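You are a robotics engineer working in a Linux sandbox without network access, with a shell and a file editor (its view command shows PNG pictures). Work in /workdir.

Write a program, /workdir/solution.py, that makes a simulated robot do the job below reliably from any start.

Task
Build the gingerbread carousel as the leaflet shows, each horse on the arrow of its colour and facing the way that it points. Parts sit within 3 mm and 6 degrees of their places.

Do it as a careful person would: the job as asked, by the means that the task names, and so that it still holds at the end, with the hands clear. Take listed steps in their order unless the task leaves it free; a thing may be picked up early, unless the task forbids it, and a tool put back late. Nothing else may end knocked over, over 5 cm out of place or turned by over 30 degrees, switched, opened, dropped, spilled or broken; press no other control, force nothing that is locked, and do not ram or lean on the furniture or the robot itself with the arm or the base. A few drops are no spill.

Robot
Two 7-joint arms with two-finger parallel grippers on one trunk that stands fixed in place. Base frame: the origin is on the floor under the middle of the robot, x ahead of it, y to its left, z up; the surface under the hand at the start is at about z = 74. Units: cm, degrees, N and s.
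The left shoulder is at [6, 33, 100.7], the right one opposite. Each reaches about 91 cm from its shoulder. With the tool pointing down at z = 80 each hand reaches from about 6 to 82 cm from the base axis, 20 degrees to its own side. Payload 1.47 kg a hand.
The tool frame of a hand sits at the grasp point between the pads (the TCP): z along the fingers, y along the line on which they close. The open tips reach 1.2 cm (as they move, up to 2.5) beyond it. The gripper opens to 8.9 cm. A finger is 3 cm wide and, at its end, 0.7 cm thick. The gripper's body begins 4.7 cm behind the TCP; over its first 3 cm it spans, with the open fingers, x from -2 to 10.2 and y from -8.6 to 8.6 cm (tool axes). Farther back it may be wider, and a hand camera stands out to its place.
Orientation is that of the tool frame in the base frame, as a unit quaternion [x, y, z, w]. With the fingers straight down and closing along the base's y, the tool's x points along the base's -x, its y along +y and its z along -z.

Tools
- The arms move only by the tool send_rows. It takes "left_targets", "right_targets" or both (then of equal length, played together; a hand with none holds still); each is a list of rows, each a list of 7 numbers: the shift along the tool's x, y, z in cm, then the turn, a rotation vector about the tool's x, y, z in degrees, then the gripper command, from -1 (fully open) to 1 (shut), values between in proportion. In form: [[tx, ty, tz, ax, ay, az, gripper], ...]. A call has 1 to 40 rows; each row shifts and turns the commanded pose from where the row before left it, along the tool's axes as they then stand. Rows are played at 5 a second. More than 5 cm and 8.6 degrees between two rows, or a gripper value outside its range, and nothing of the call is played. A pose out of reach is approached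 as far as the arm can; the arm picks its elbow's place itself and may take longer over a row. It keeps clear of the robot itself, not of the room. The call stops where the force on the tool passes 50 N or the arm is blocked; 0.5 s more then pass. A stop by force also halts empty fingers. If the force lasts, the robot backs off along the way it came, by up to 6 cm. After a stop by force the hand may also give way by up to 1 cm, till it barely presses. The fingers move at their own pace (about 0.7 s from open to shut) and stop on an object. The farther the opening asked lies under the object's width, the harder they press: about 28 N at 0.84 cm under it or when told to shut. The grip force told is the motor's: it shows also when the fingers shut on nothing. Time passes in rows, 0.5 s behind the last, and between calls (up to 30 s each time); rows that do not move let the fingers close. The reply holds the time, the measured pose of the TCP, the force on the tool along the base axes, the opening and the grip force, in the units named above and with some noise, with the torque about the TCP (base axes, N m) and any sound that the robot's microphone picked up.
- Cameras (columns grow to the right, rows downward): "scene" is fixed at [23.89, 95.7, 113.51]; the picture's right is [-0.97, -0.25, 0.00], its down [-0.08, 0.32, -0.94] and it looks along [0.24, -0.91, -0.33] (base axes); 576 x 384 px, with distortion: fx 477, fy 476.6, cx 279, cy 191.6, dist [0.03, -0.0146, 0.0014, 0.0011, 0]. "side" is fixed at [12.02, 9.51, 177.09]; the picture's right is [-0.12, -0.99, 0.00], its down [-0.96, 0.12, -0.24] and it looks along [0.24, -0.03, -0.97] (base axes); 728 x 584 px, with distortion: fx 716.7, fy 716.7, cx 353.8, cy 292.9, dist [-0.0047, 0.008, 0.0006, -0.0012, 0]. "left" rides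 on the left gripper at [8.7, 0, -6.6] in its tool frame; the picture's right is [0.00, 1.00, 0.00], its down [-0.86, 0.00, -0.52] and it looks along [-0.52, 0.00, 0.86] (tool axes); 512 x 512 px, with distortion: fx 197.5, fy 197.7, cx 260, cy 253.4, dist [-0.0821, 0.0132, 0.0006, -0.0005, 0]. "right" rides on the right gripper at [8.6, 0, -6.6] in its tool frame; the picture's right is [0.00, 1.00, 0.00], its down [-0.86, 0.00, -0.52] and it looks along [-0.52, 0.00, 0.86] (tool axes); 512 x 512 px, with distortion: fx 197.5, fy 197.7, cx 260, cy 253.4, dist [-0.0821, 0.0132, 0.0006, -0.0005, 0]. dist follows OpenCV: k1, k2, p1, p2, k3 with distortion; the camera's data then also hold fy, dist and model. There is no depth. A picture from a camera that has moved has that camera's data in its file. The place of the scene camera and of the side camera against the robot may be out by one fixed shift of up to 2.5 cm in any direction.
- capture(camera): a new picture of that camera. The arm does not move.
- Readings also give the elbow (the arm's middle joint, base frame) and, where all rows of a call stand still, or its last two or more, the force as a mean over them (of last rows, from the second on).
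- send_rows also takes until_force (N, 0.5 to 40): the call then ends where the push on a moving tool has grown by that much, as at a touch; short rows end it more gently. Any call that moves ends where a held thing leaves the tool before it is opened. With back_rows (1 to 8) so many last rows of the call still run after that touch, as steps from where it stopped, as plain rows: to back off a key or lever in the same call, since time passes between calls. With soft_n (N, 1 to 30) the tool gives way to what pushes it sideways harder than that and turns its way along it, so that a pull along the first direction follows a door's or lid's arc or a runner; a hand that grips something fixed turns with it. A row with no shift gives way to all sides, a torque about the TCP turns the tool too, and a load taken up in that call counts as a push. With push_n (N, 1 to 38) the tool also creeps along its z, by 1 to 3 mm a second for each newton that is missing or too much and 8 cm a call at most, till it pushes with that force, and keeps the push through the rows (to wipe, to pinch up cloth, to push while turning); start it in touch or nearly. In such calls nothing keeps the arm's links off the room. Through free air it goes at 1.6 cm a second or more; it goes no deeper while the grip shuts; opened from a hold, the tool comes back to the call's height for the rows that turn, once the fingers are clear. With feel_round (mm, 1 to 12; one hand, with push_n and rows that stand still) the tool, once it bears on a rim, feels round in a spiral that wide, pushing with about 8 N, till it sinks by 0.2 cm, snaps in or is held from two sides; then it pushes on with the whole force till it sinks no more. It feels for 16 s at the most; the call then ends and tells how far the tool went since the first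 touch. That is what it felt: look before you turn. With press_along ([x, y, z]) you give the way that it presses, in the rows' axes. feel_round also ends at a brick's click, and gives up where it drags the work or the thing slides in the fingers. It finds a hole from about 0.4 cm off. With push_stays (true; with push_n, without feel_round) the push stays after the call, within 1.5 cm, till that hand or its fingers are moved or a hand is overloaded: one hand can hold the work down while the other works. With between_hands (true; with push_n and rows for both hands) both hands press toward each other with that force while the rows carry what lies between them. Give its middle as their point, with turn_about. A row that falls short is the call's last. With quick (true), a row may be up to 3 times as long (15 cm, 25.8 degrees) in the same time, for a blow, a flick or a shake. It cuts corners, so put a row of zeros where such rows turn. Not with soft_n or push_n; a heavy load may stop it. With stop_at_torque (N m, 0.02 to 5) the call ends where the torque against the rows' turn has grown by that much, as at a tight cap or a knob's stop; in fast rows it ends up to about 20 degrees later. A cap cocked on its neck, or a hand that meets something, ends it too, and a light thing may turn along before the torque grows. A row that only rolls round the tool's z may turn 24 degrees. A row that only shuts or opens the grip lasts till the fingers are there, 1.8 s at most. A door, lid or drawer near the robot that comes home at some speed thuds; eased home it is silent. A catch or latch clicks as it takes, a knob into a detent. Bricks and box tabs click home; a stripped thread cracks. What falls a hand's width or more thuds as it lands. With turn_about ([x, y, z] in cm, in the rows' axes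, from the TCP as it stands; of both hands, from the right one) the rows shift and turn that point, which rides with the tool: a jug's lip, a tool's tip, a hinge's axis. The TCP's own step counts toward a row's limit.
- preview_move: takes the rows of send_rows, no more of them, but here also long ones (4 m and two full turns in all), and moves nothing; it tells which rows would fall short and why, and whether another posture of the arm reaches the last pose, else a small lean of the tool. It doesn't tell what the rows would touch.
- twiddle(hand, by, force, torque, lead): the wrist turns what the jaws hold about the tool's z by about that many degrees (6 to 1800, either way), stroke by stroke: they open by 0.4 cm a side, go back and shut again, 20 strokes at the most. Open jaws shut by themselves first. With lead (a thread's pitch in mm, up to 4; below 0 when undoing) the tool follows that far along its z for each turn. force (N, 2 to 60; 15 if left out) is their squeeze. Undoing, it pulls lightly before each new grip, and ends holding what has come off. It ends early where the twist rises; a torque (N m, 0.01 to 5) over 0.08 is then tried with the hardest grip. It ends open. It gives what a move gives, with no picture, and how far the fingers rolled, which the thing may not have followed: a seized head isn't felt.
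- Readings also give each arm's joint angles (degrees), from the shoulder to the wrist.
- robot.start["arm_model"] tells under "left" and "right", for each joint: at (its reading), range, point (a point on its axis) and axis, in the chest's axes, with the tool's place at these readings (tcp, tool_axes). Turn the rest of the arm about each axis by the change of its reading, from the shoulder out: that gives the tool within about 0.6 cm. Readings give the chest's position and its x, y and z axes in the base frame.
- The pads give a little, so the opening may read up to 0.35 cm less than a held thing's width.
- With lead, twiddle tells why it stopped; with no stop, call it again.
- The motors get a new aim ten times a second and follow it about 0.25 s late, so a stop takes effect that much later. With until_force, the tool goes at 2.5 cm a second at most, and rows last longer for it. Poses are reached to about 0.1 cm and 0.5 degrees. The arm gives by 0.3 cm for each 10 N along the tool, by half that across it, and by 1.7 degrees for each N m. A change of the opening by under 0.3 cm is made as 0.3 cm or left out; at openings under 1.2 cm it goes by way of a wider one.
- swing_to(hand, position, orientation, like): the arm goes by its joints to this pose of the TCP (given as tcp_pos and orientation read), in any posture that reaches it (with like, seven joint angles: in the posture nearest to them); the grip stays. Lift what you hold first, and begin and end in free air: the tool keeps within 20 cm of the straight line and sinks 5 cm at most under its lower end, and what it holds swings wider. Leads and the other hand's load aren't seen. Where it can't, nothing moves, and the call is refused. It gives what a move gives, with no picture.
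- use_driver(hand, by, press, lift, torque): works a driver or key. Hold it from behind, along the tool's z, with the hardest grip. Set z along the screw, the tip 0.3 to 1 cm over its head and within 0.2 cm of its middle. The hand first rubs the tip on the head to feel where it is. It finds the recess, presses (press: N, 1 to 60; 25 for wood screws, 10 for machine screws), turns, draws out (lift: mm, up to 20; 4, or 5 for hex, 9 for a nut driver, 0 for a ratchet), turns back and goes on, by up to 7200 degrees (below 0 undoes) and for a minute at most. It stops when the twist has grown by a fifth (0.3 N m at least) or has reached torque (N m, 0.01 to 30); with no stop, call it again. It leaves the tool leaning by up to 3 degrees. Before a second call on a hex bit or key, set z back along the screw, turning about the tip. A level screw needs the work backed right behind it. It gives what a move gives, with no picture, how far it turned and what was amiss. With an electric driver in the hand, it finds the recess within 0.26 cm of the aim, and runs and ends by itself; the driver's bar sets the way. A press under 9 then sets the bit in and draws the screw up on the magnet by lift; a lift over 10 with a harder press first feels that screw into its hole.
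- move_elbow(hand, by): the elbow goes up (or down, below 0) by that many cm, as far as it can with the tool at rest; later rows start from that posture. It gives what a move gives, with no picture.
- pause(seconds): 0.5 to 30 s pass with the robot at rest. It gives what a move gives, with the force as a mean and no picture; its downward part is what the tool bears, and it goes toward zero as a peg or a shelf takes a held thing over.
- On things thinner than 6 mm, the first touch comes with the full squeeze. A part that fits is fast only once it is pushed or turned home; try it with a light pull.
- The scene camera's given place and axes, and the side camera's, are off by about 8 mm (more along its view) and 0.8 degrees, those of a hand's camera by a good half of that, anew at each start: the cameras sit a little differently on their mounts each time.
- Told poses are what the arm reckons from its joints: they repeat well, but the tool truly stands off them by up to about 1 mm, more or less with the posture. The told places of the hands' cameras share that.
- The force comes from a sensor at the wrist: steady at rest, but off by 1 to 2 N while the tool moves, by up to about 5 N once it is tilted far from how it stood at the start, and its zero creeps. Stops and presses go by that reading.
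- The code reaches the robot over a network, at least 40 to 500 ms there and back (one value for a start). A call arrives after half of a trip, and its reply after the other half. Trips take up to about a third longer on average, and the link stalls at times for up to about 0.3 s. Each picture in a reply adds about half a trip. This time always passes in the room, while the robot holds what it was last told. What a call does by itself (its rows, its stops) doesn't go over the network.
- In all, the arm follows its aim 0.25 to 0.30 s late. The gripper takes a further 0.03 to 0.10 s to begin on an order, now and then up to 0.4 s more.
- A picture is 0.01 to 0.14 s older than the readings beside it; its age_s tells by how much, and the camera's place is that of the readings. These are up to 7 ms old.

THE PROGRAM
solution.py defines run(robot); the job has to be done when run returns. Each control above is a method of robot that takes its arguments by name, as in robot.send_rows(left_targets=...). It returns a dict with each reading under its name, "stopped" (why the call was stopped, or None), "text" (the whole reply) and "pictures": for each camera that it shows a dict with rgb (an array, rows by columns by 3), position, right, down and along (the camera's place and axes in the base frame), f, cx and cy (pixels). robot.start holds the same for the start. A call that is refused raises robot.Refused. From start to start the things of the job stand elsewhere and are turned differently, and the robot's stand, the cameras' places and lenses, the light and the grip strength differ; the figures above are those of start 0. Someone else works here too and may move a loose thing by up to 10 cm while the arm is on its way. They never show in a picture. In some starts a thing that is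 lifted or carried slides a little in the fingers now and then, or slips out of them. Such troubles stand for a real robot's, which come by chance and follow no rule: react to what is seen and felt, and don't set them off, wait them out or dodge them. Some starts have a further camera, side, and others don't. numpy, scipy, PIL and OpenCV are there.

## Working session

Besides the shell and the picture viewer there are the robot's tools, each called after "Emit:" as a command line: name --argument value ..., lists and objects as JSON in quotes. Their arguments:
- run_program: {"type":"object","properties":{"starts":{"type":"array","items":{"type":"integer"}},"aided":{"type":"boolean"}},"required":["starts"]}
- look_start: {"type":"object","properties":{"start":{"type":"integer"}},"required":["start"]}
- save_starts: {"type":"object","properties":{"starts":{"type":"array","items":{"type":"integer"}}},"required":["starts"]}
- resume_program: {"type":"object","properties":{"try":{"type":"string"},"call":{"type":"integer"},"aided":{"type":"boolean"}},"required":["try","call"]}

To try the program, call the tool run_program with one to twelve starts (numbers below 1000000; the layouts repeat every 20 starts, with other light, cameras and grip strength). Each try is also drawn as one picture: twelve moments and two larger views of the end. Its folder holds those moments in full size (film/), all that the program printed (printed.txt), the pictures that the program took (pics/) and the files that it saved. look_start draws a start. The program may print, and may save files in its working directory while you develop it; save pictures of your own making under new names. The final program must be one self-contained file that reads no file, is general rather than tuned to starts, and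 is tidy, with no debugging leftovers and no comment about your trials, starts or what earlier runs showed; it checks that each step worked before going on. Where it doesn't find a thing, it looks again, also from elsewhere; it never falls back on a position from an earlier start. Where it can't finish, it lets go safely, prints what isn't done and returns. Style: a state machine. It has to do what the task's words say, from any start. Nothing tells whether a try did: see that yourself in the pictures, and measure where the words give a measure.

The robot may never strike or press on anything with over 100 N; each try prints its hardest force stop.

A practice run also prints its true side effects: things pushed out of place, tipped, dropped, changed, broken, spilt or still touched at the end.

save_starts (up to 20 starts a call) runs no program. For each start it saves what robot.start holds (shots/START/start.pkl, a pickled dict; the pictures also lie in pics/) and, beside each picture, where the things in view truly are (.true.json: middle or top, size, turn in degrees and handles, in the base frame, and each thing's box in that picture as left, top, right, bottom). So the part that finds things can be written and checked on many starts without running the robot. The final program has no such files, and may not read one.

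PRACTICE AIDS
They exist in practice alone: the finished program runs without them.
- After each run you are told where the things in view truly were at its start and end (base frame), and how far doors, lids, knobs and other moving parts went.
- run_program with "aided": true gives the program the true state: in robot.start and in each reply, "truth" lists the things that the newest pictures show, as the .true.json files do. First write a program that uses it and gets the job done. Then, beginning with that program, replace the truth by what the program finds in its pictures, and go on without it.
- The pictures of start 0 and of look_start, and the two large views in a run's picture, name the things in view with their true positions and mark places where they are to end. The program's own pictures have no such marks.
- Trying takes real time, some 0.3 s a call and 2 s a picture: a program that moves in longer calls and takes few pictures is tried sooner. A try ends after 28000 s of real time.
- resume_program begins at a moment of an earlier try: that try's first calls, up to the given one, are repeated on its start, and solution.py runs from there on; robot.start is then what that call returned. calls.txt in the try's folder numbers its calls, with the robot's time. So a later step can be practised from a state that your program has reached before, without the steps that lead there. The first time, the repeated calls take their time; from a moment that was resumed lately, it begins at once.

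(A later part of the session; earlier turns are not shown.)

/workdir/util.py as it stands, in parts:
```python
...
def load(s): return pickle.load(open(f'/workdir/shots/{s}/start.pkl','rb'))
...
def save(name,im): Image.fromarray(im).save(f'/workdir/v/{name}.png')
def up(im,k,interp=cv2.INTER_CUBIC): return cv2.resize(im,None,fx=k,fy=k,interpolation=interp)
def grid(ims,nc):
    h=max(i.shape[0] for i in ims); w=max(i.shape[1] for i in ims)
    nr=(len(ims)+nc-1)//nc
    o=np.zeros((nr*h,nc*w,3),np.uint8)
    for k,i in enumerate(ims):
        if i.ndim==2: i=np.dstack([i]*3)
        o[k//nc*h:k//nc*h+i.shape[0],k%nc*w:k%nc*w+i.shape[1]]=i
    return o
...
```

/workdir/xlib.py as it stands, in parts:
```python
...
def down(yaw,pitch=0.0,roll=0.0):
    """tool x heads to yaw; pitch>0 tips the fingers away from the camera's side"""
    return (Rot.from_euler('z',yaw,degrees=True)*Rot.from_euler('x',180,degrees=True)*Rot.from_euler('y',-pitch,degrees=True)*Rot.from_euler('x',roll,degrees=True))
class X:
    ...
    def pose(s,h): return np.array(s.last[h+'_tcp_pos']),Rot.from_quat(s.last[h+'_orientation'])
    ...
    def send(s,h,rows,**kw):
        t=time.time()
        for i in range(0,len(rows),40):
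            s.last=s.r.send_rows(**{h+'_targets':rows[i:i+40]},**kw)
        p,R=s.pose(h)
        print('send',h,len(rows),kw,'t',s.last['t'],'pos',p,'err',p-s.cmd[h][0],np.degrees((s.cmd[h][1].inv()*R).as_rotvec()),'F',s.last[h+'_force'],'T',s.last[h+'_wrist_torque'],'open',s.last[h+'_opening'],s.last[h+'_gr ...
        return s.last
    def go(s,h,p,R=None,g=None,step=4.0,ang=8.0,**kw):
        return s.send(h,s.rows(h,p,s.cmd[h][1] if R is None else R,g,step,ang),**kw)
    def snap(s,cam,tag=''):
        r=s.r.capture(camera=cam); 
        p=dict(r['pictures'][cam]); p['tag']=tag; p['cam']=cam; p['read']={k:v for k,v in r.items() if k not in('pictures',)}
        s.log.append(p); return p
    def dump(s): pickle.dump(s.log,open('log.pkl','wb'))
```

```bash
cd /workdir; ls runs/002_start0 runs/002_start0/*/; cut -c1-330 runs/002_start0/printed.txt | head -48; cat runs/002_start0/calls.txt | head -5; python -c "
from util import *
L=pickle.load(open('runs/002_start0/log.pkl','rb'))
save('a',grid([up(cv2.rotate(p['rgb'],cv2.ROTATE_180),1.25) for p in L[1:7]],3))
save('b',up(cv2.rotate(L[0]['rgb'],cv2.ROTATE_180),2))
"
```

```text
runs/002_start0:
calls.txt
film
film.png
log.pkl
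pics
printed.txt
solution.py

runs/002_start0/film/:
00_0s.png
01_5s.png
02_10s.png
03_22s.png
04_30s.png
05_37s.png
06_42s.png
07_48s.png
08_54s.png
09_65s.png
10_71s.png
11_71s.png

runs/002_start0/pics/:
000_left.json
000_left.png
000_right.json
000_right.png
000_scene.json
000_scene.png
000_side.json
000_side.png
004_right.json
004_right.png
006_right.json
006_right.png
008_right.json
008_right.png
011_right.json
011_right.png
013_right.json
013_right.png
016_right.json
016_right.png
018_right.json
018_right.png
025_right.json
025_right.png
027_right.json
027_right.png
030_right.json
030_right.png
032_right.json
032_right.png
035_right.json
035_right.png
037_right.json
037_right.png
045_left.json
045_left.png
047_left.json
047_left.png
050_left.json
050_left.png
052_left.json
052_left.png
054_left.json
054_left.png
057_left.json
057_left.png
059_left.json
059_left.png
061_left.json
061_left.png
send left 6 {} t 2.0 pos [ 39.94  54.99 105.04] err [-0.06 -0.01  0.04] [ 0.02 -0.36  0.02] F [0.2, 0.1, -0.4] T [-0.04, 0.03, 0.0] open 8.88 0.0 j [-80.2, -20.0, 40.0, 118.2, 13.4, 77.6, 105.2] stop None [] 2.5
t: 2.0
left_tcp_pos: [39.94, 54.99, 105.04]
left_orientation: [0.259, 0.966, -0.001, 0.003]
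left_force: [0.2, 0.1, -0.4]
left_wrist_torque: [-0.04, 0.03, 0.0]
left_opening: 8.88
left_grip_force: 0.0
left_joint angles: [-80.2, -20.0, 40.0, 118.2, 13.4, 77.6, 105.2]
left_elbow: [8.29, 26.31, 129.61]
right_tcp_pos: [44.55, -12.56, 105.43]
right_orientation: [0.0, 1.0, 0.0, 0.0]
right_force: [0.1, -0.3, -0.2]
right_wrist_torque: [0.04, 0.01, -0.01]
right_opening: 8.88
right_grip_force: 0.1
right_joint angles: [45.2, -8.8, -16.0, 111.7, -2.4, 76.8, -150.0]
right_elbow: [7.4, -33.58, 130.4]
left joints allow a turn about the tool's z of: [290.0, -110.0]
chest position: [0.0, -0.02, 100.7]
chest axes: [[1.0, 0.0, -0.0001], [0.0, 1.0, 0.0001], [0.0001, -0.0001, 1.0]]
dict_keys(['stopped', 'text', 't', 'left_tcp_pos', 'left_orientation', 'left_force', 'left_wrist_torque', 'left_opening', 'left_grip_force', 'left_joint angles', 'left_elbow', 'right_tcp_pos', 'right_orientation', 'right_force', 'right_wrist_torque', 'right_opening', 'right_grip_force', 'right_joint angles', 'right_elbow', "left
send right 8 {} t 5.2 pos [58.64 14.85 99.02] err [ 0.09 -0.09  0.08] [-0.11  0.    0.06] F [-0.2, -0.1, 0.4] T [0.02, 0.01, 0.0] open 8.88 0.0 j [55.7, 32.7, -12.0, 77.8, -16.5, 49.0, -129.6] stop None [] 3.8
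send right 5 {} t 8.2 pos [71.58  2.96 99.49] err [ 0.    0.02 -0.01] [-0.14  0.   -0.06] F [-0.1, -0.1, -0.2] T [0.02, -0.02, 0.0] open 8.88 0.0 j [37.4, 38.0, -8.7, 69.4, -9.8, 47.0, -148.2] stop None [] 3.2
send right 3 {} t 10.1 pos [71.53 12.02 99.47] err [-0.05  0.08 -0.03] [-0.14  0.   -0.06] F [0.0, -0.1, 0.3] T [0.0, 0.01, 0.01] open 8.88 0.1 j [40.7, 59.9, -7.5, 31.3, -9.8, 64.7, -144.4] stop None [] 1.9
send right 3 {} t 12.4 pos [71.56 12.15 99.53] err [-0.02 -8.79  0.03] [-0.11  0.    0.06] F [-0.3, -0.1, 0.1] T [0.01, -0.02, -0.01] open 8.88 0.0 j [40.1, 65.8, -7.4, 20.3, -9.3, 69.8, -145.1] stop None [] 2.8
send right 3 {} t 15.2 pos [66.26 12.16 92.24] err [ 0.05 -8.78  0.04] [-0.11 -0.11  0.05] F [-0.2, -0.2, 0.0] T [0.01, -0.01, 0.0] open 8.88 0.1 j [47.0, 44.0, -10.1, 70.8, -14.2, 42.6, -135.3] stop None [] 2.8
send right 3 {} t 17.2 pos [66.18  3.16 92.18] err [-0.03 -8.78 -0.02] [-0.11 -0.11  0.05] F [-0.1, -0.5, 0.2] T [0.05, -0.01, 0.03] open 8.88 0.0 j [41.6, 31.8, -9.9, 91.3, -15.9, 32.6, -139.1] stop None [] 2.1
send right 3 {} t 19.8 pos [65.65 -5.79 91.97] err [-0.06 -8.73 -0.03] [-0.11  0.    0.06] F [0.2, 0.0, -0.1] T [0.02, 0.03, -0.01] open 8.88 0.1 j [36.4, 22.8, -11.4, 106.1, -14.1, 24.9, -146.6] stop None [] 2.7
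{'stopped': None, 'text': 'taken', 'taken': ''}
send right 6 {} t 22.3 pos [ 47.93 -13.67 101.88] err [-0.07 -8.67 -0.12] [ 0.   -0.34  0.11] F [0.0, -0.1, -0.3] T [0.01, 0.01, 0.01] open 8.88 0.1 j [31.9, -3.4, -6.9, 112.2, -0.6, 70.9, -154.7] stop None [] 2.7
send right 12 {} t 26.3 pos [ 47.98 -13.76 101.93] err [-0.02 -8.76 -0.07] [ 0.08 -0.08 -0.  ] F [0.1, 0.1, -0.1] T [-0.01, 0.01, -0.01] open 8.88 0.1 j [28.7, -3.0, -4.0, 111.6, -0.3, 71.6, -65.2] stop None [] 5.1
send right 12 {} t 29.5 pos [ 47.93 -13.79 101.94] err [-0.07 -8.79 -0.06] [ 0.11 -0.23 -0.  ] F [-0.2, 0.1, 0.0] T [-0.01, -0.02, -0.01] open 8.88 0.1 j [25.6, -3.1, -1.0, 111.7, 0.1, 71.6, 24.5] stop None [] 3.7
send right 6 {} t 31.6 pos [46.93  4.25 91.98] err [-0.07 -8.75 -0.02] [-0.11  0.    0.  ] F [0.0, 0.0, -0.4] T [0.01, 0.0, -0.01] open 8.88 0.1 j [40.3, 18.3, 2.3, 101.4, -0.9, 60.4, 42.9] stop None [] 3.0
send right 2 {} t 33.2 pos [46.93  4.26 86.  ] err [-0.07 -8.74  0.  ] [ 0.    0.   -0.11] F [0.1, 0.0, 0.0] T [0.0, 0.01, -0.01] open 8.88 0.1 j [40.1, 22.5, 2.4, 105.7, -1.1, 51.8, 43.0] stop None [] 1.7
send right 12 {} t 37.0 pos [47.88 -0.78 85.98] err [-0.12 -8.78 -0.02] [-0.16  0.    0.08] F [-0.5, -0.1, -0.2] T [0.02, -0.06, 0.0] open 8.88 0.0 j [23.6, 18.7, 15.1, 112.2, -6.4, 49.7, -47.9] stop None [] 3.7
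send right 4 {} t 39.1 pos [ 51.82 -12.69  85.95] err [-0.18 -8.69 -0.05] [-0.08  0.08 -0.  ] F [0.1, -0.1, 0.0] T [0.03, 0.0, -0.02] open 8.88 0.1 j [12.9, 13.8, 11.4, 118.9, -3.6, 47.5, -63.6] stop None [] 2.0
send right 5 {} t 42.1 pos [ 36.99 -12.72  92.  ] err [-0.01 -8.72  0.  ] [-0.16  0.    0.08] F [0.0, 0.1, -0.4] T [-0.01, 0.01, -0.01] open 8.88 0.1 j [17.2, -16.4, 15.4, 141.4, 5.3, 54.5, -61.0] stop None [] 2.8
send right 2 {} t 43.9 pos [36.9  -9.67 86.  ] err [-0.1  -8.67  0.  ] [-0.16  0.    0.08] F [-0.3, -0.4, -0.4] T [0.07, -0.05, 0.0] open 8.88 0.1 j [18.1, -6.5, 18.9, 143.1, 3.0, 43.1, -55.2] stop None [] 2.2
send right 4 {} t 45.9 pos [ 39.97 -13.77  99.91] err [-0.03 -8.77 -0.09] [-0.24  0.08  0.08] F [0.5, -0.1, -0.6] T [0.02, 0.07, -0.01] open 8.88 0.0 j [15.5, -17.0, 12.6, 128.6, 4.0, 67.8, -63.9] stop None [] 2.0
send right 6 {} t 48.0 pos [ 39.94 -33.77 104.  ] err [-0.06 -8.77  0.  ] [-0.16  0.16  0.08] F [-0.2, 0.1, 0.1] T [-0.02, -0.02, -0.01] open 8.88 0.2 j [6.6, -27.6, -6.5, 130.9, -2.9, 76.4, -88.4] stop None [] 2.4
send left 8 {} t 50.4 pos [ 43.94  42.99 100.02] err [-0.06 -0.01  0.02] [ 0.    0.32 -0.  ] F [0.2, 0.1, 0.0] T [0.0, 0.02, 0.0] open 8.88 0.0 j [-61.6, -22.2, 41.2, 127.7, 15.1, 69.9, 62.2] stop None [] 2.8
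send left 12 {} t 53.6 pos [43.98 43.04 99.98] err [-0.02  0.04 -0.02] [-0.11  0.11 -0.11] F [0.4, -0.1, 0.2] T [0.02, 0.05, 0.0] open 8.88 0.0 j [-45.9, -18.2, 27.7, 127.8, 9.2, 68.6, -22.7] stop None [] 2.9
send left 4 {} t 55.3 pos [45.98 42.96 87.98] err [-0.02 -0.04 -0.02] [-0.23  0.11 -0.11] F [0.4, 0.1, 0.3] T [-0.01, 0.04, 0.01] open 8.88 0.1 j [-45.2, -4.6, 30.9, 136.8, 3.5, 47.2, -16.6] stop None [] 2.4
send left 2 {} t 57.0 pos [48.   43.01 83.07] err [0.   0.01 0.07] [-0.23  0.11 -0.23] F [0.7, -0.5, 0.4] T [0.08, 0.09, 0.0] open 8.88 0.1 j [-44.3, 6.2, 30.8, 135.5, -4.7, 39.2, -9.8] stop None [] 1.3
send left 5 {} t 59.4 pos [33.95 39.01 90.02] err [-0.05  0.01  0.02] [ 0.    0.23 -0.11] F [0.4, 0.0, 0.2] T [0.01, 0.05, 0.01] open 8.88 0.2 j [-38.9, -36.4, 26.4, 157.7, 18.3, 56.9, -27.2] stop None [] 2.2
send left 2 {} t 61.1 pos [32.99 38.98 85.  ] err [-0.01 -0.02  0.  ] [ 0.    0.   -0.11] F [0.1, 0.0, 0.4] T [-0.01, 0.0, -0.01] open 8.88 0.0 j [-37.9, -31.2, 28.1, 163.8, 19.9, 46.2, -27.4] stop None [] 1.7
send left 2 {} t 62.8 pos [32.95 39.02 92.01] err [-0.05  0.02  0.01] [ 0.    0.23 -0.11] F [0.3, 0.1, -0.1] T [-0.02, 0.04, 0.0] open 8.88 0.1 j [-38.8, -40.8, 24.6, 156.9, 17.9, 62.2, -28.0] stop None [] 1.7
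1 2.0 s send_rows
2 5.2 s send_rows
3 5.5 s capture
4 8.2 s send_rows
5 8.5 s capture
```

View /workdir/v/a.png

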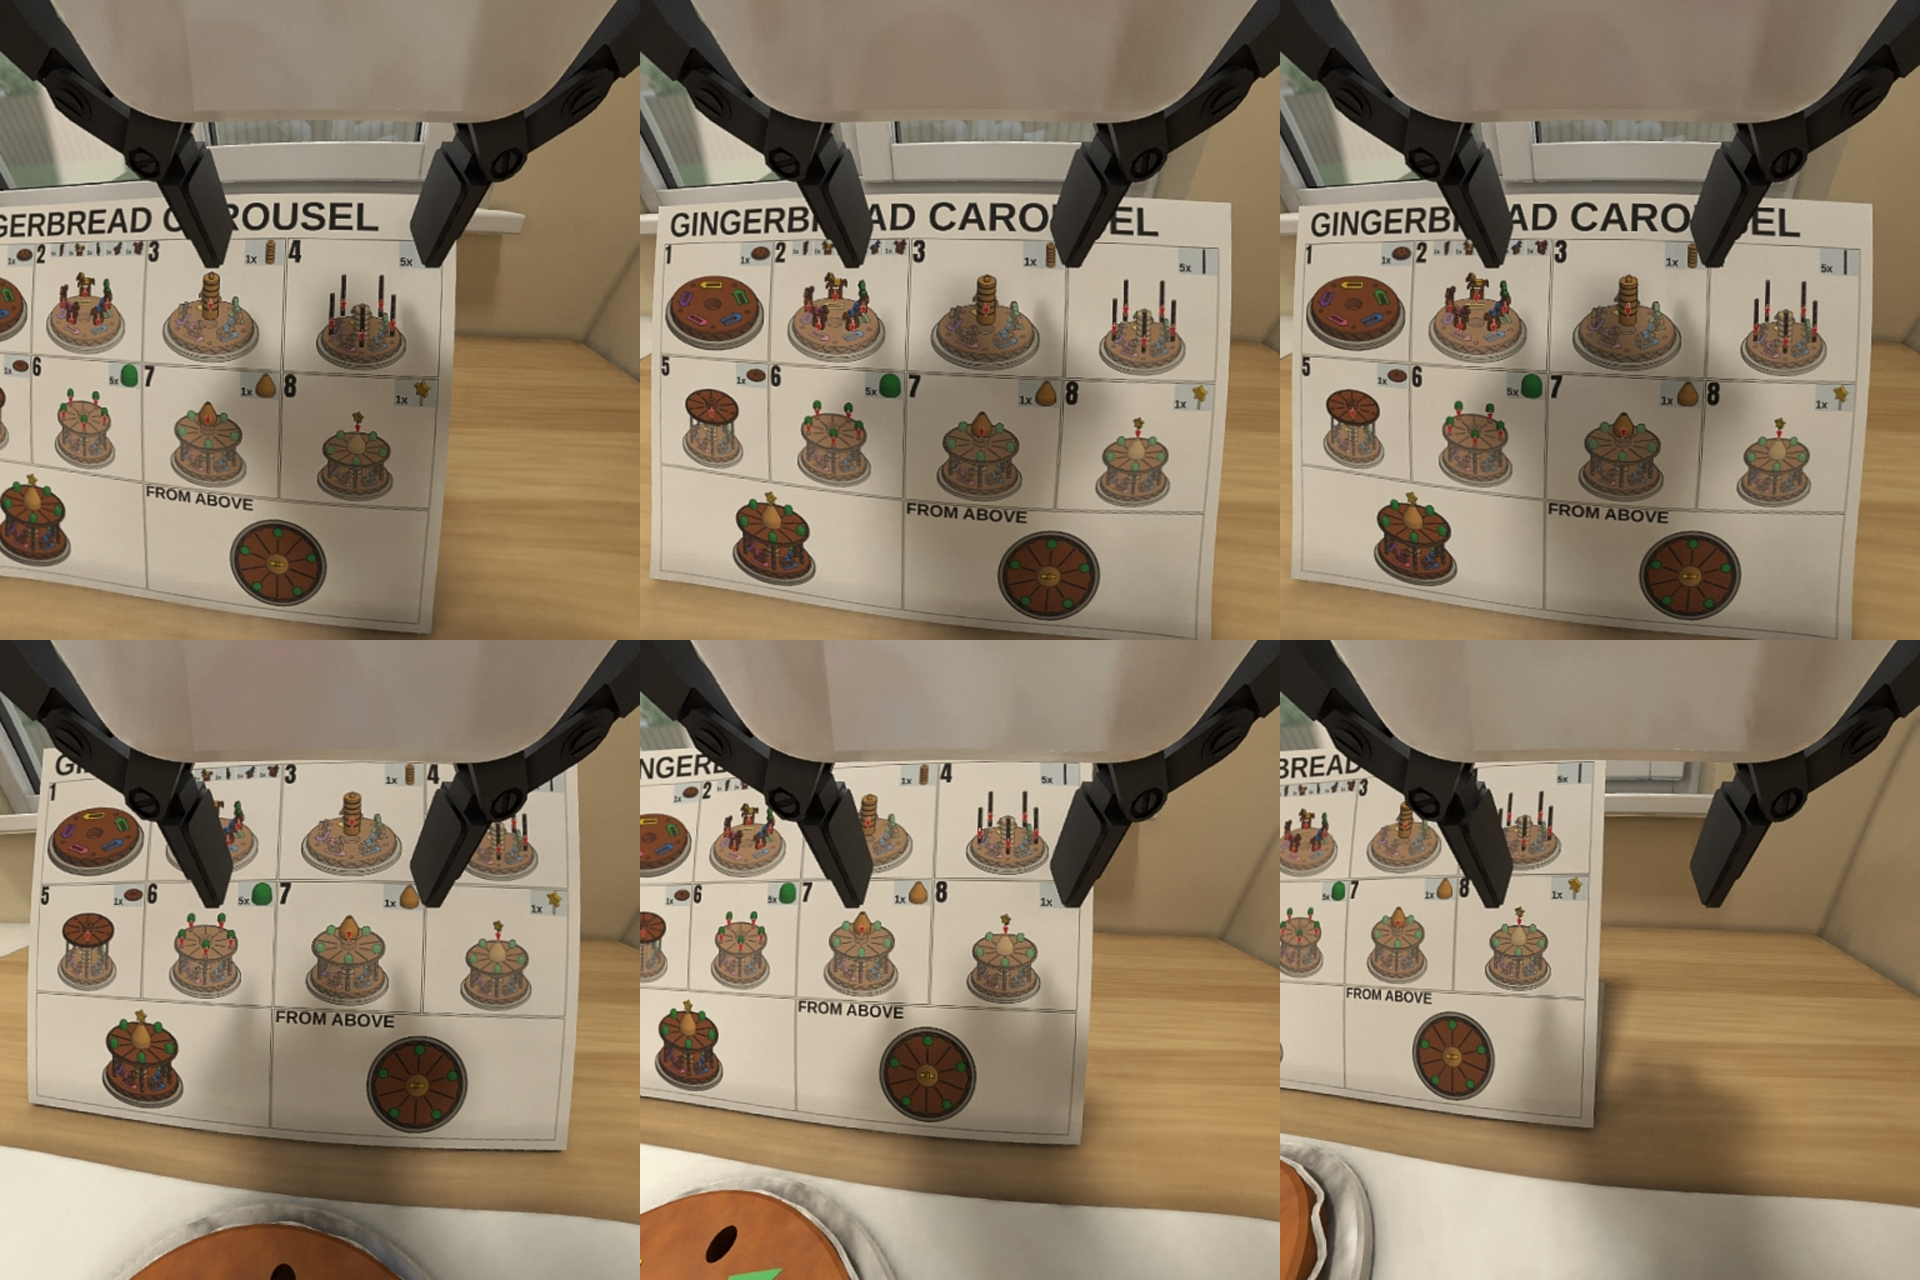

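```bash
cd /workdir; python -c "
from util import *
L=pickle.load(open('runs/002_start0/log.pkl','rb'))
save('a',grid([up(p['rgb'][:430],1.25) for p in L[7:13]],3))
save('b',grid([up(p['rgb'][:430],1.25) for p in L[13:22]],3))
save('c',up(cv2.rotate(L[4]['rgb'],cv2.ROTATE_180)[190:420,0:480],4))
"
```

```text
(no output)
```

View /workdir/v/a.png

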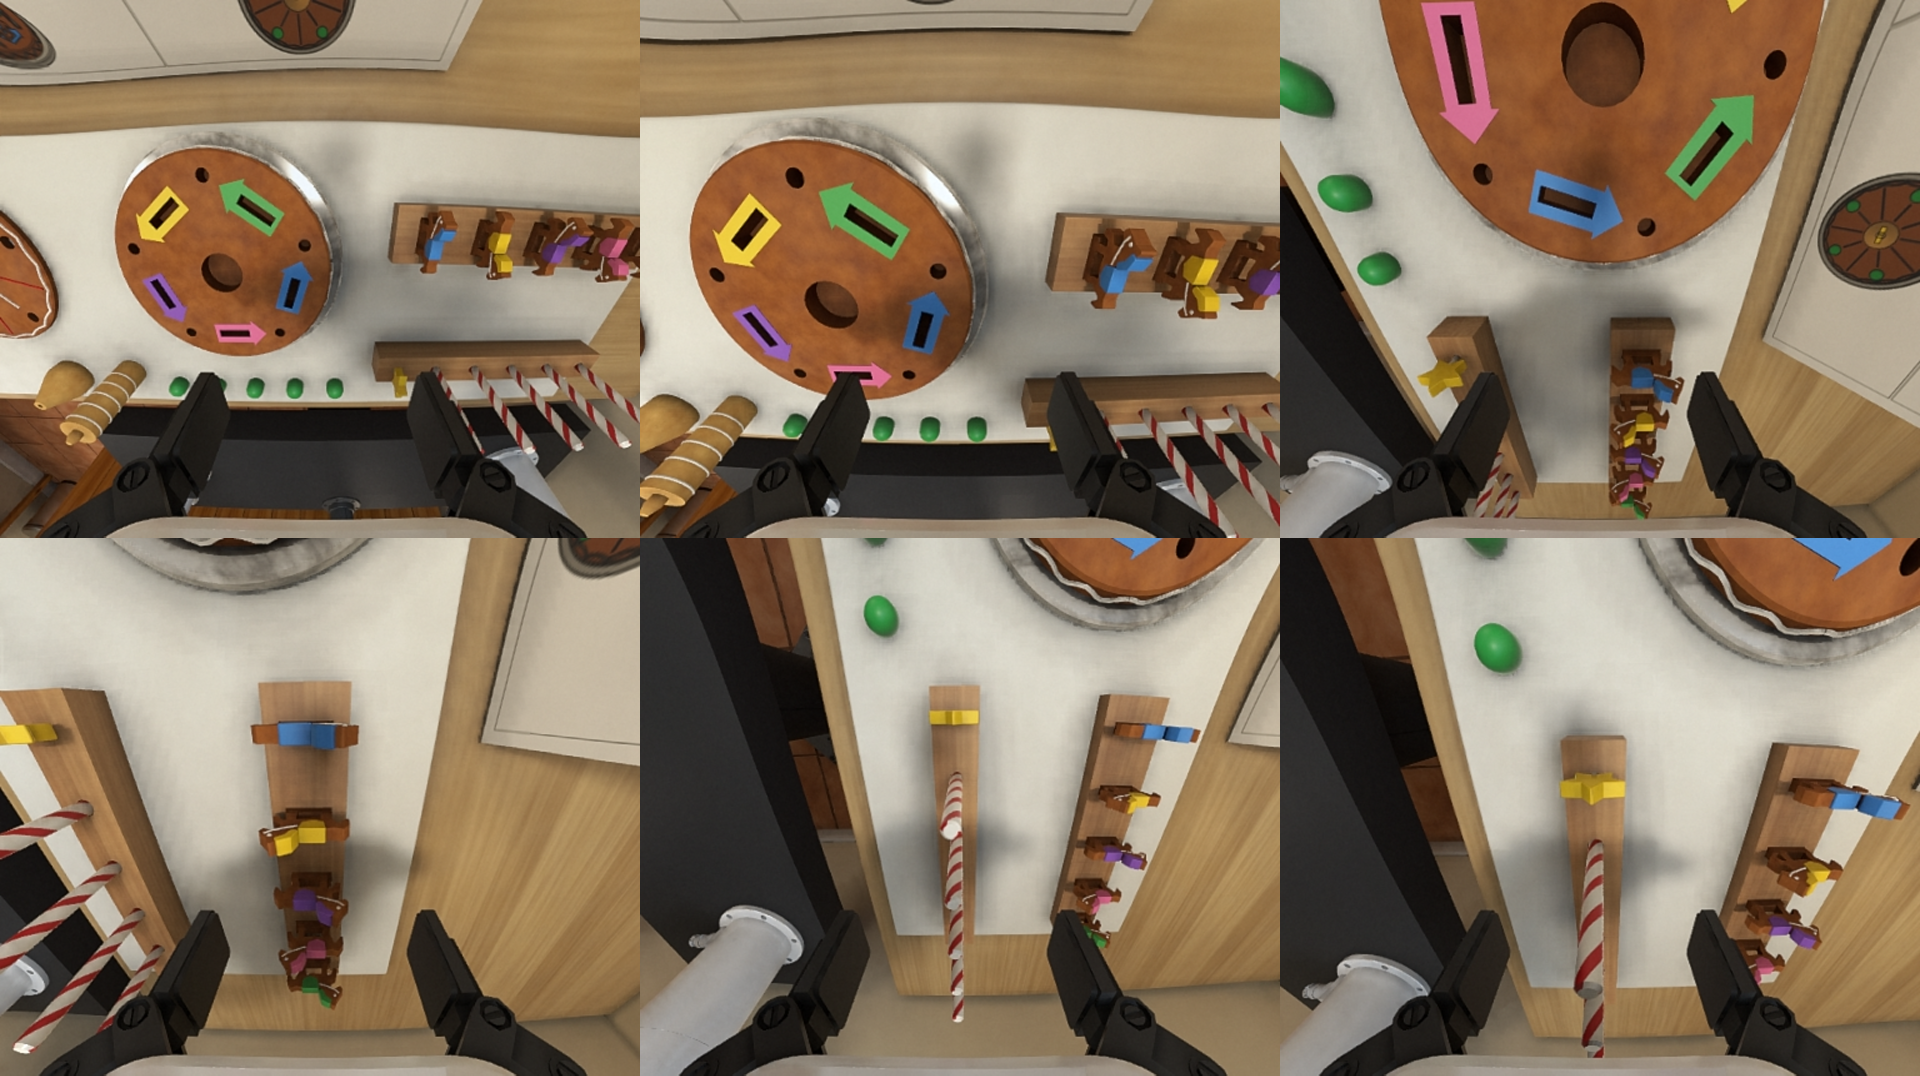

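View /workdir/v/b.png

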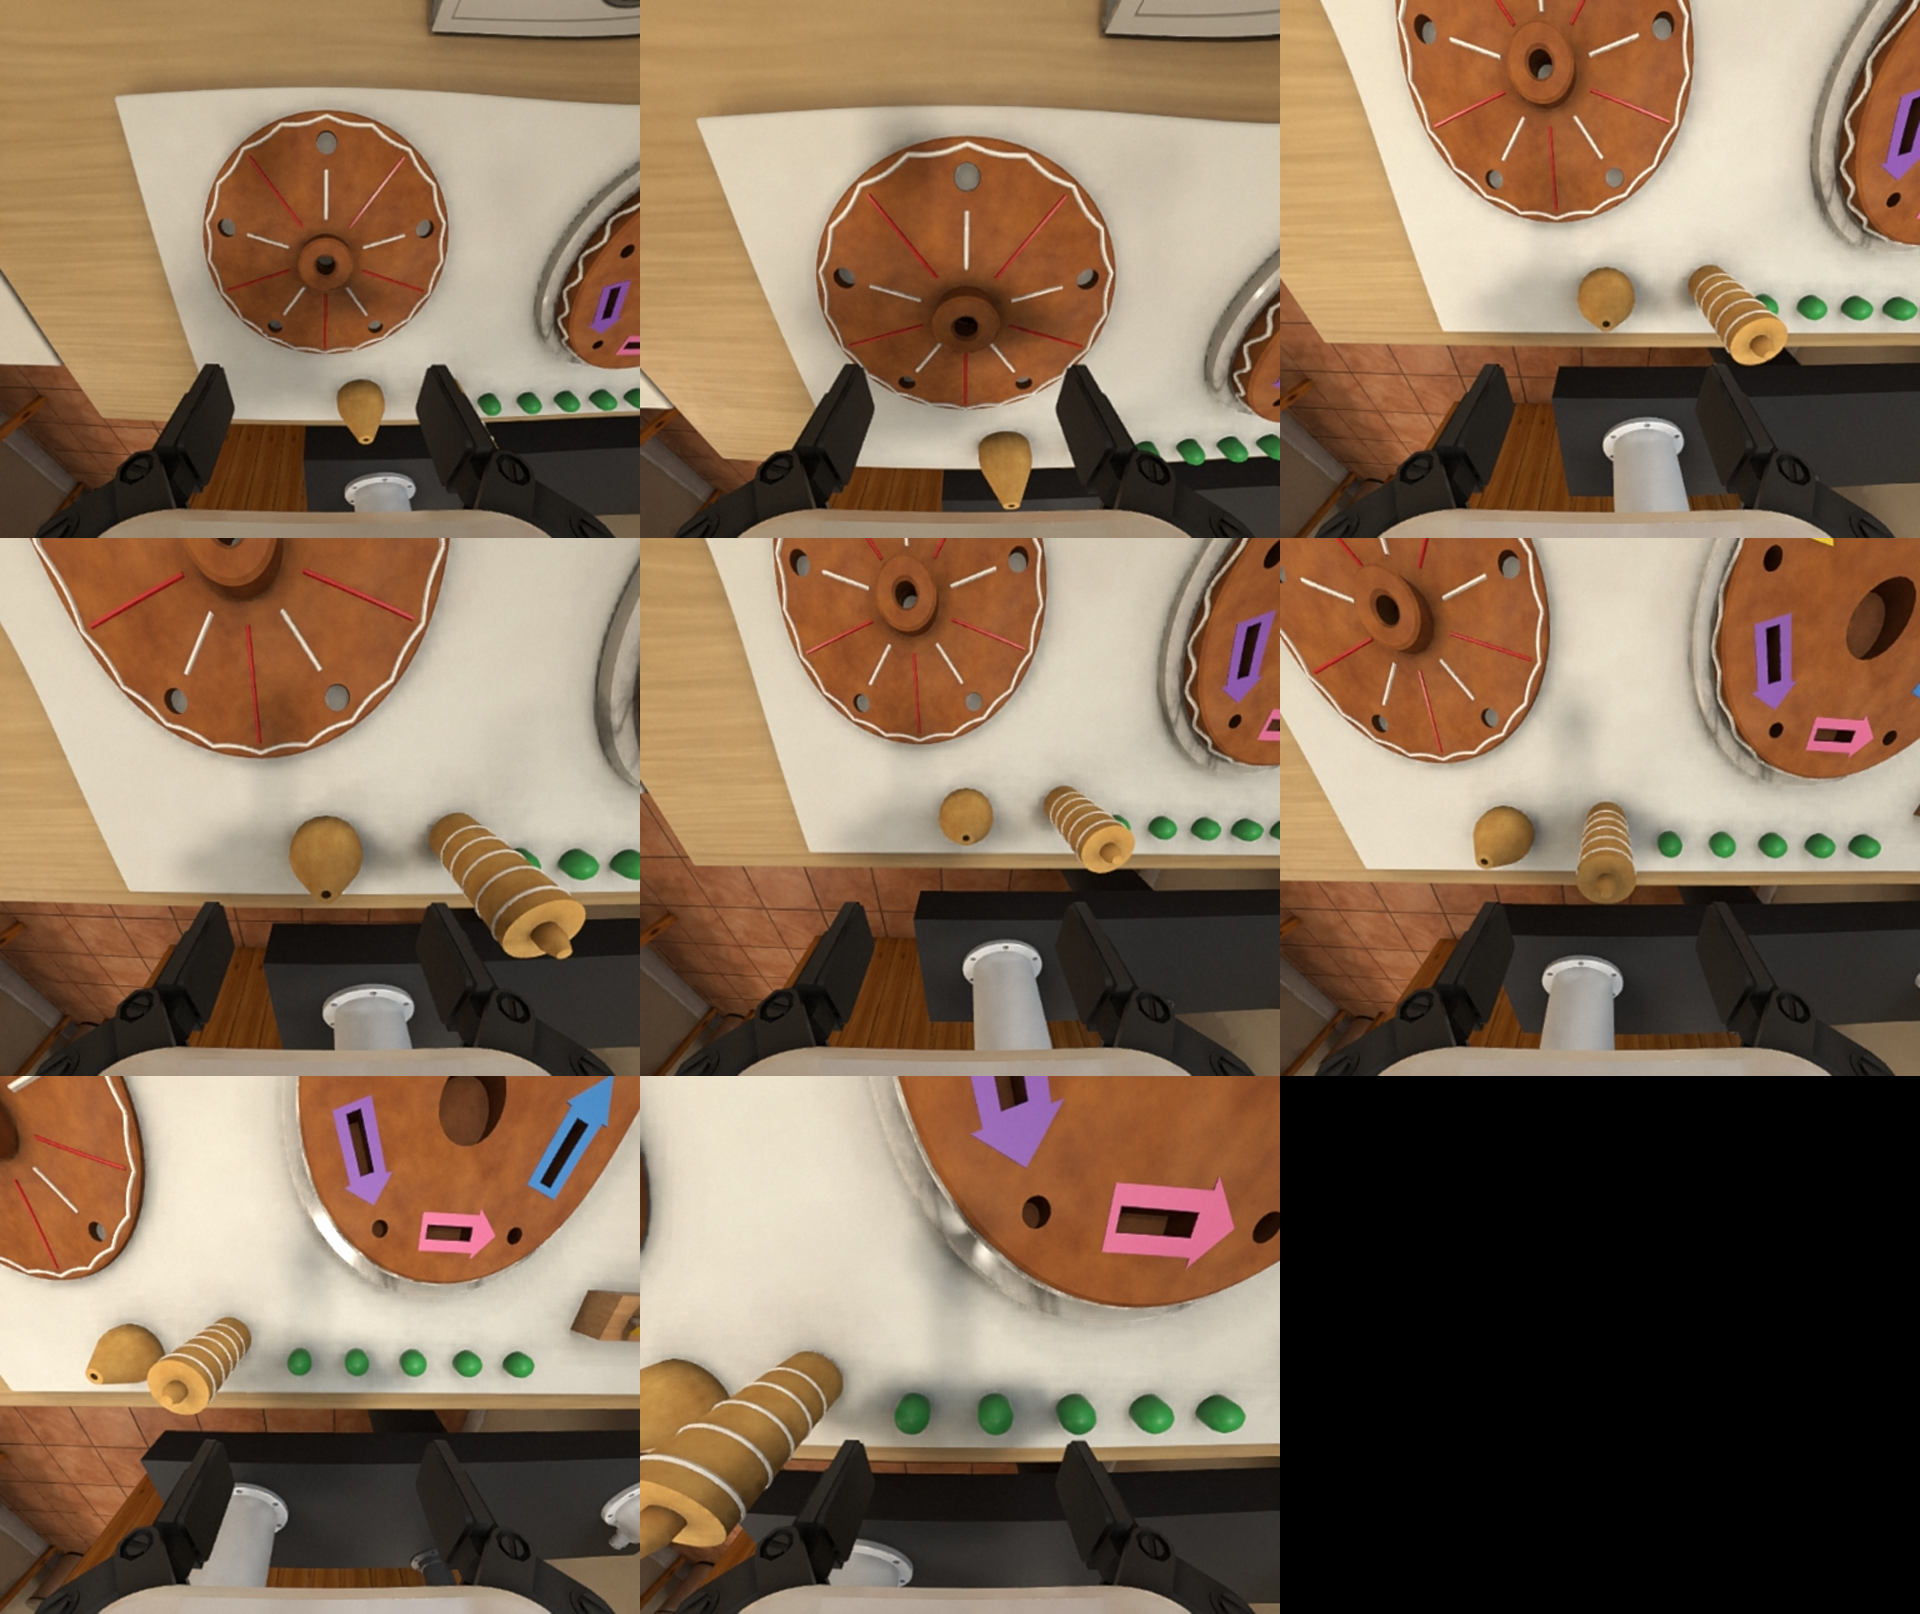

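View /workdir/v/c.png

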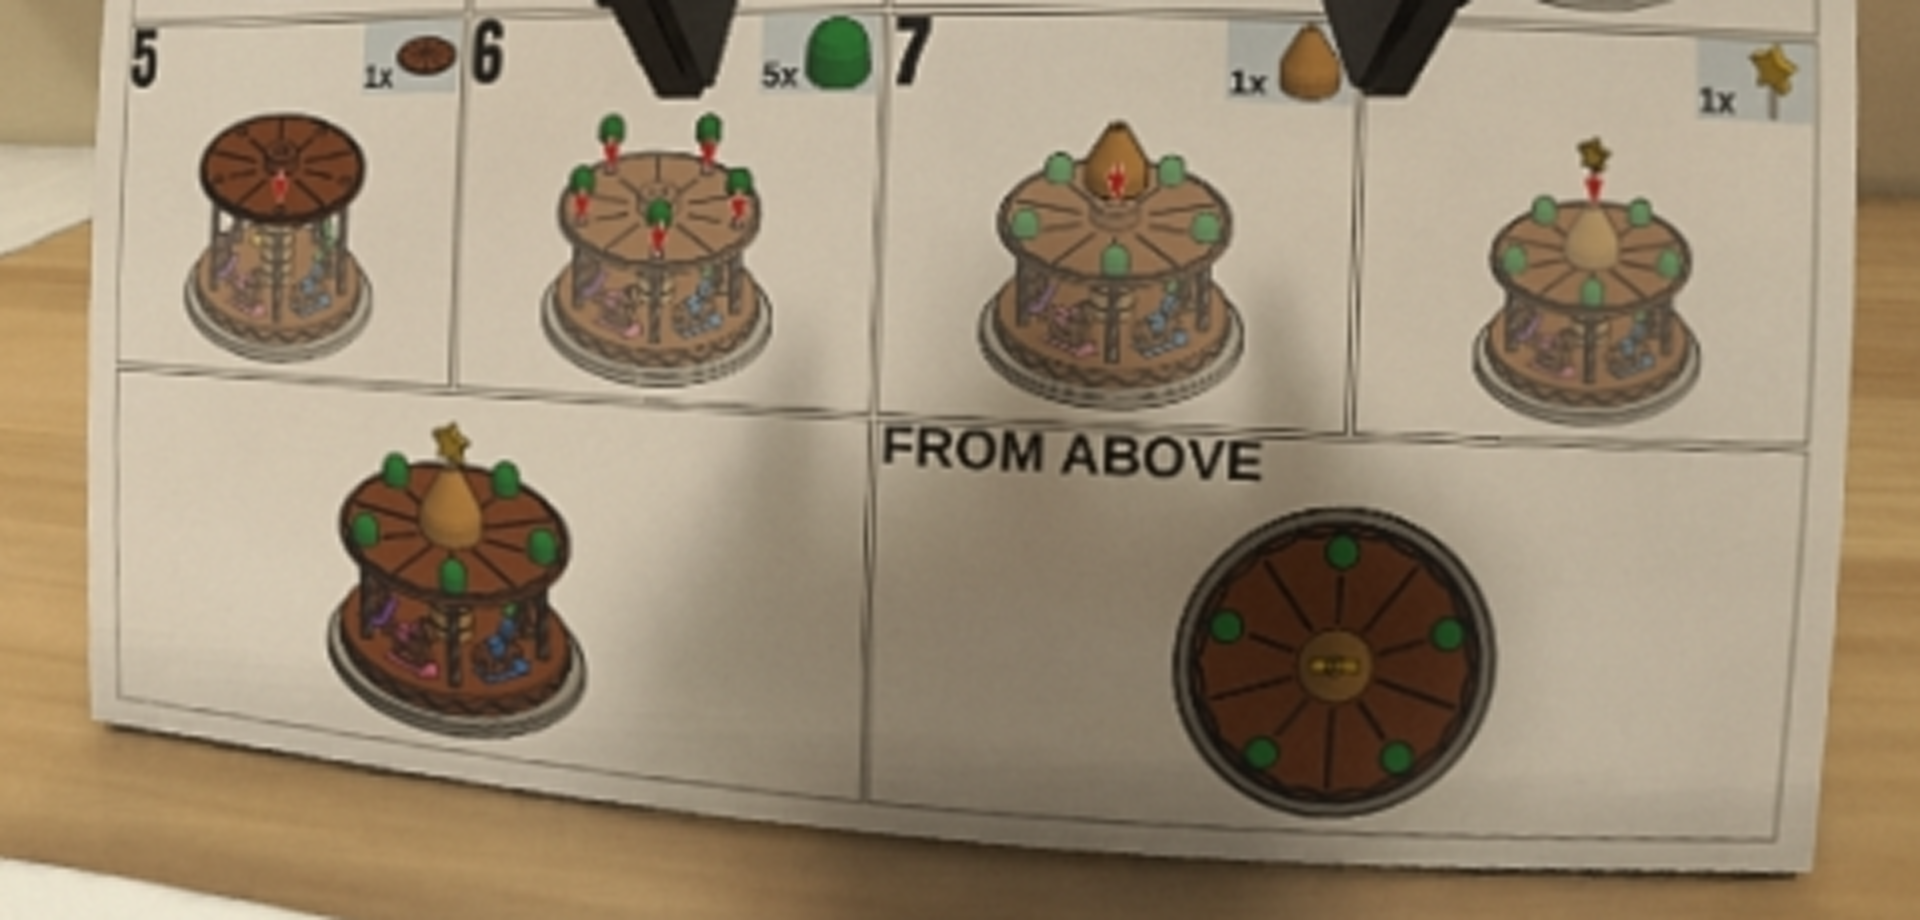

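View /workdir/runs/002_start0/film.png

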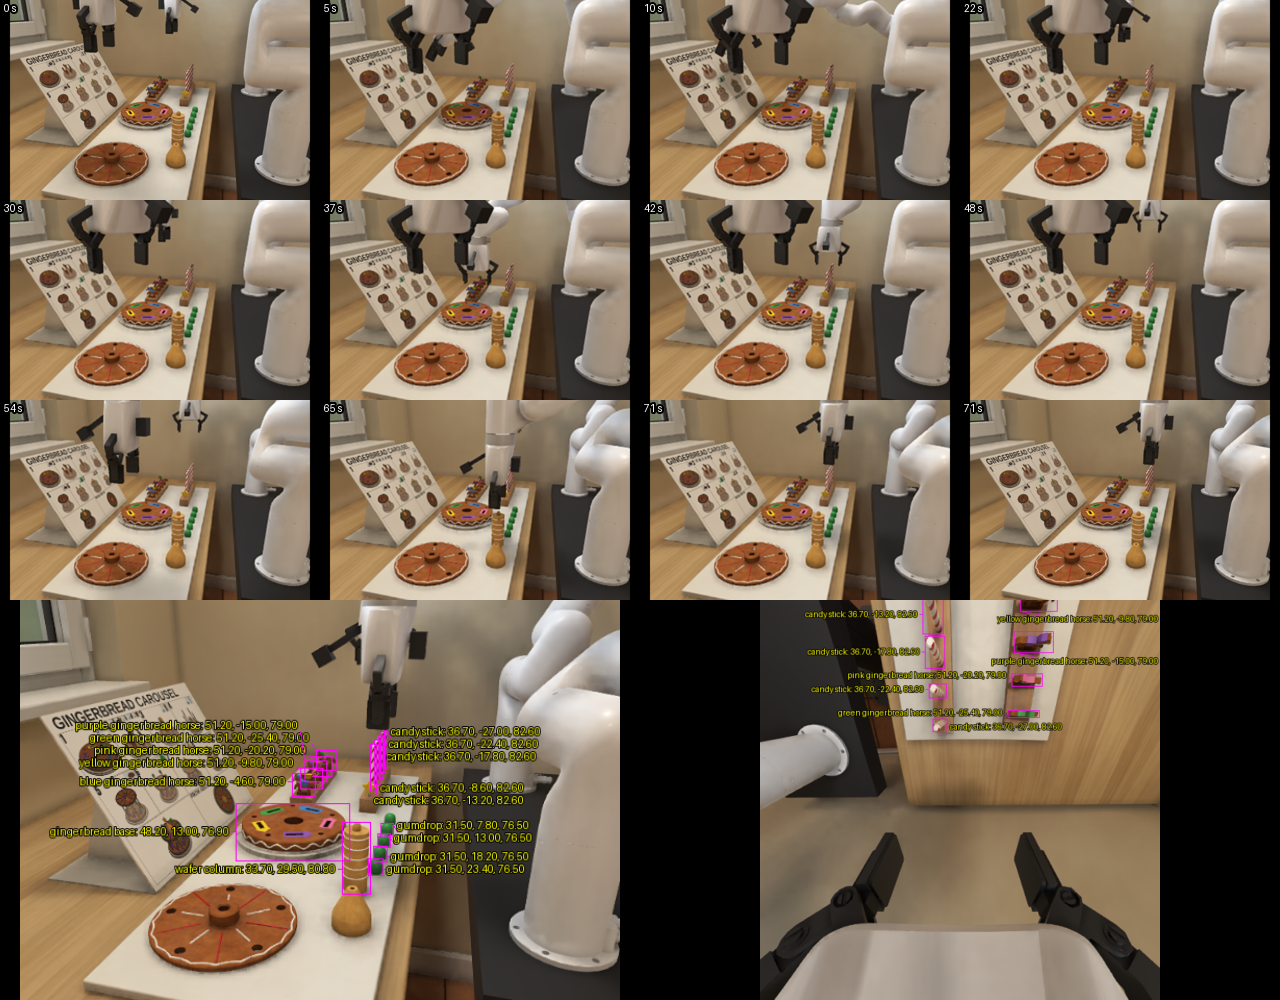

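```bash
cd /workdir
python - <<'E'
s=open('xlib.py').read()
s=s.replace("        return s.last\n","        if s.last['stopped'] or np.linalg.norm(p-s.cmd[h][0])>0.5 or (s.cmd[h][1].inv()*R).magnitude()>0.03: s.cmd[h]=(p,R); print('   RESYNC',s.last['text'][-300:])\n        return s.last\n",1)
s=s.replace("p['read']={k:v for k,v in r.items() if k not in('pictures',)}","p['read']={k:v for k,v in s.last.items() if k not in('pictures',)}; p['truth']=r.get('truth')")
s+='''    def grip(s,h,w):
        g=float(np.clip(1-2*w/8.9,-1,1)); s.g[h]=g
        return s.send(h,[[0,0,0,0,0,0,g]])
    def look(s,h,target,yaw,pitch,dist,off=0,tag=''):
        """camera at dist from target, seen off degrees above the picture's middle"""
        R=down(yaw,pitch); a=np.radians(31.2-off)
        d=R.apply([-np.sin(a),0,np.cos(a)])
        s.go(h,np.array(target)-d*dist-R.apply([8.7,0,-6.6]),R)
        return s.snap(h,tag)
'''
open('xlib.py','w').write(s)
E
cat > e2.py <<'E'
def run(robot):
    x=X(robot)
    try: body(x)
    finally: x.dump()
def body(x):
    B=np.array([48.2,13.0,78.4])
    x.go('left',[40,55,105],down(90))
    x.go('right',[44,-5,102],down(90))
    for yaw,pitch in [(90,0),(170,0),(130,25),(50,-20),(0,0),(-40,20),(-90,0),(-90,-20)]:
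        x.look('right',B,yaw,pitch,22,12,'baseR')
    x.go('right',[44,-5,102],down(0))
    for k in range(3): x.send('right',[[0,0,0,0,0,0,-1]])
    for d in (0.05,0.05,0.05,-0.05,-0.05,-0.05): x.go('right',x.cmd['right'][0]+[d,0,0])
    x.go('right',[44,-25,102],down(0))
    x.go('left',[44,25,102],down(90))
    for yaw,pitch in [(90,0),(120,20),(50,-20),(0,0),(-40,20),(-90,0),(-150,0)]:
        x.look('left',B,yaw,pitch,22,12,'baseL')
    x.go('left',[44,35,102],down(-60))
    for yaw,pitch in [(-90,0),(0,0),(90,0),(90,35)]:
        x.look('left',[48.2,43,76.5],yaw,pitch,21,12,'roof')
    x.look('left',[32.5,38,79],90,35,17,12,'cone')
    x.look('left',[32.5,38,79],60,0,17,25,'cone')
    x.look('left',[33.7,29.5,83],40,30,18,12,'col')
    # observer
    x.go('left',[44,25,104],down(90))
    P=np.array([44,-8,104.])
    def obs(tag,dz=-2):
        x.look('left',P+[0,0,dz],90,60,18,10,tag)
    # horse
    x.grip('right',3)
    x.go('right',[51.2,-4.6,90]); x.go('right',[51.2,-4.6,83.5]); x.snap('right','horse hover')
    x.go('right',[51.2,-4.6,80.2],until_force=5); x.snap('right','horse open')
    x.grip('right',0); x.snap('right','horse shut')
    x.go('right',[51.2,-4.6,88],step=2); x.snap('right','horse held'); x.go('right',P); obs('horse'); x.snap('right','horse held')
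    x.go('right',P,down(40)); x.snap('left','horse'); x.go('right',P,down(90)); x.snap('left','horse')
    x.go('left',[44,25,104],down(90))
    x.go('right',[51.2,-4.6,92],down(0)); x.go('right',[51.2,-4.6,83]); x.snap('right','horse over rack'); x.go('right',[51.2,-4.6,80.0],step=0.5,until_force=5)
    x.grip('right',3); x.go('right',[51.2,-4.6,95])
    # stick
    x.go('right',[36.7,-17.8,95]); x.snap('right','stick hover'); x.go('right',[36.7,-17.8,87],until_force=5); x.snap('right','stick open');x.grip('right',0)
    x.go('right',[36.7,-17.8,104],step=2); x.go('right',P+[0,0,4]); obs('stick',-2); x.snap('right','stick held')
    x.look('left',P+[0,0,-6],90,60,13,25,'stick end')
    x.go('left',[44,25,104],down(90))
    x.go('right',[36.7,-17.8,104]);x.go('right',[36.7,-17.8,90]); x.snap('right','stick over rack'); x.go('right',[36.7,-17.8,86.8],step=0.5,until_force=5)
    x.grip('right',3); x.go('right',[36.7,-17.8,95])
    x.go('right',[36.7,-1,97],down(90));  x.look('right',[36.7,-4,80],90,0,20,20,'star')
    x.go('right',[40,-20,104],down(0))
E
cat xlib.py e2.py > solution.py
```

```text
(no output)
```

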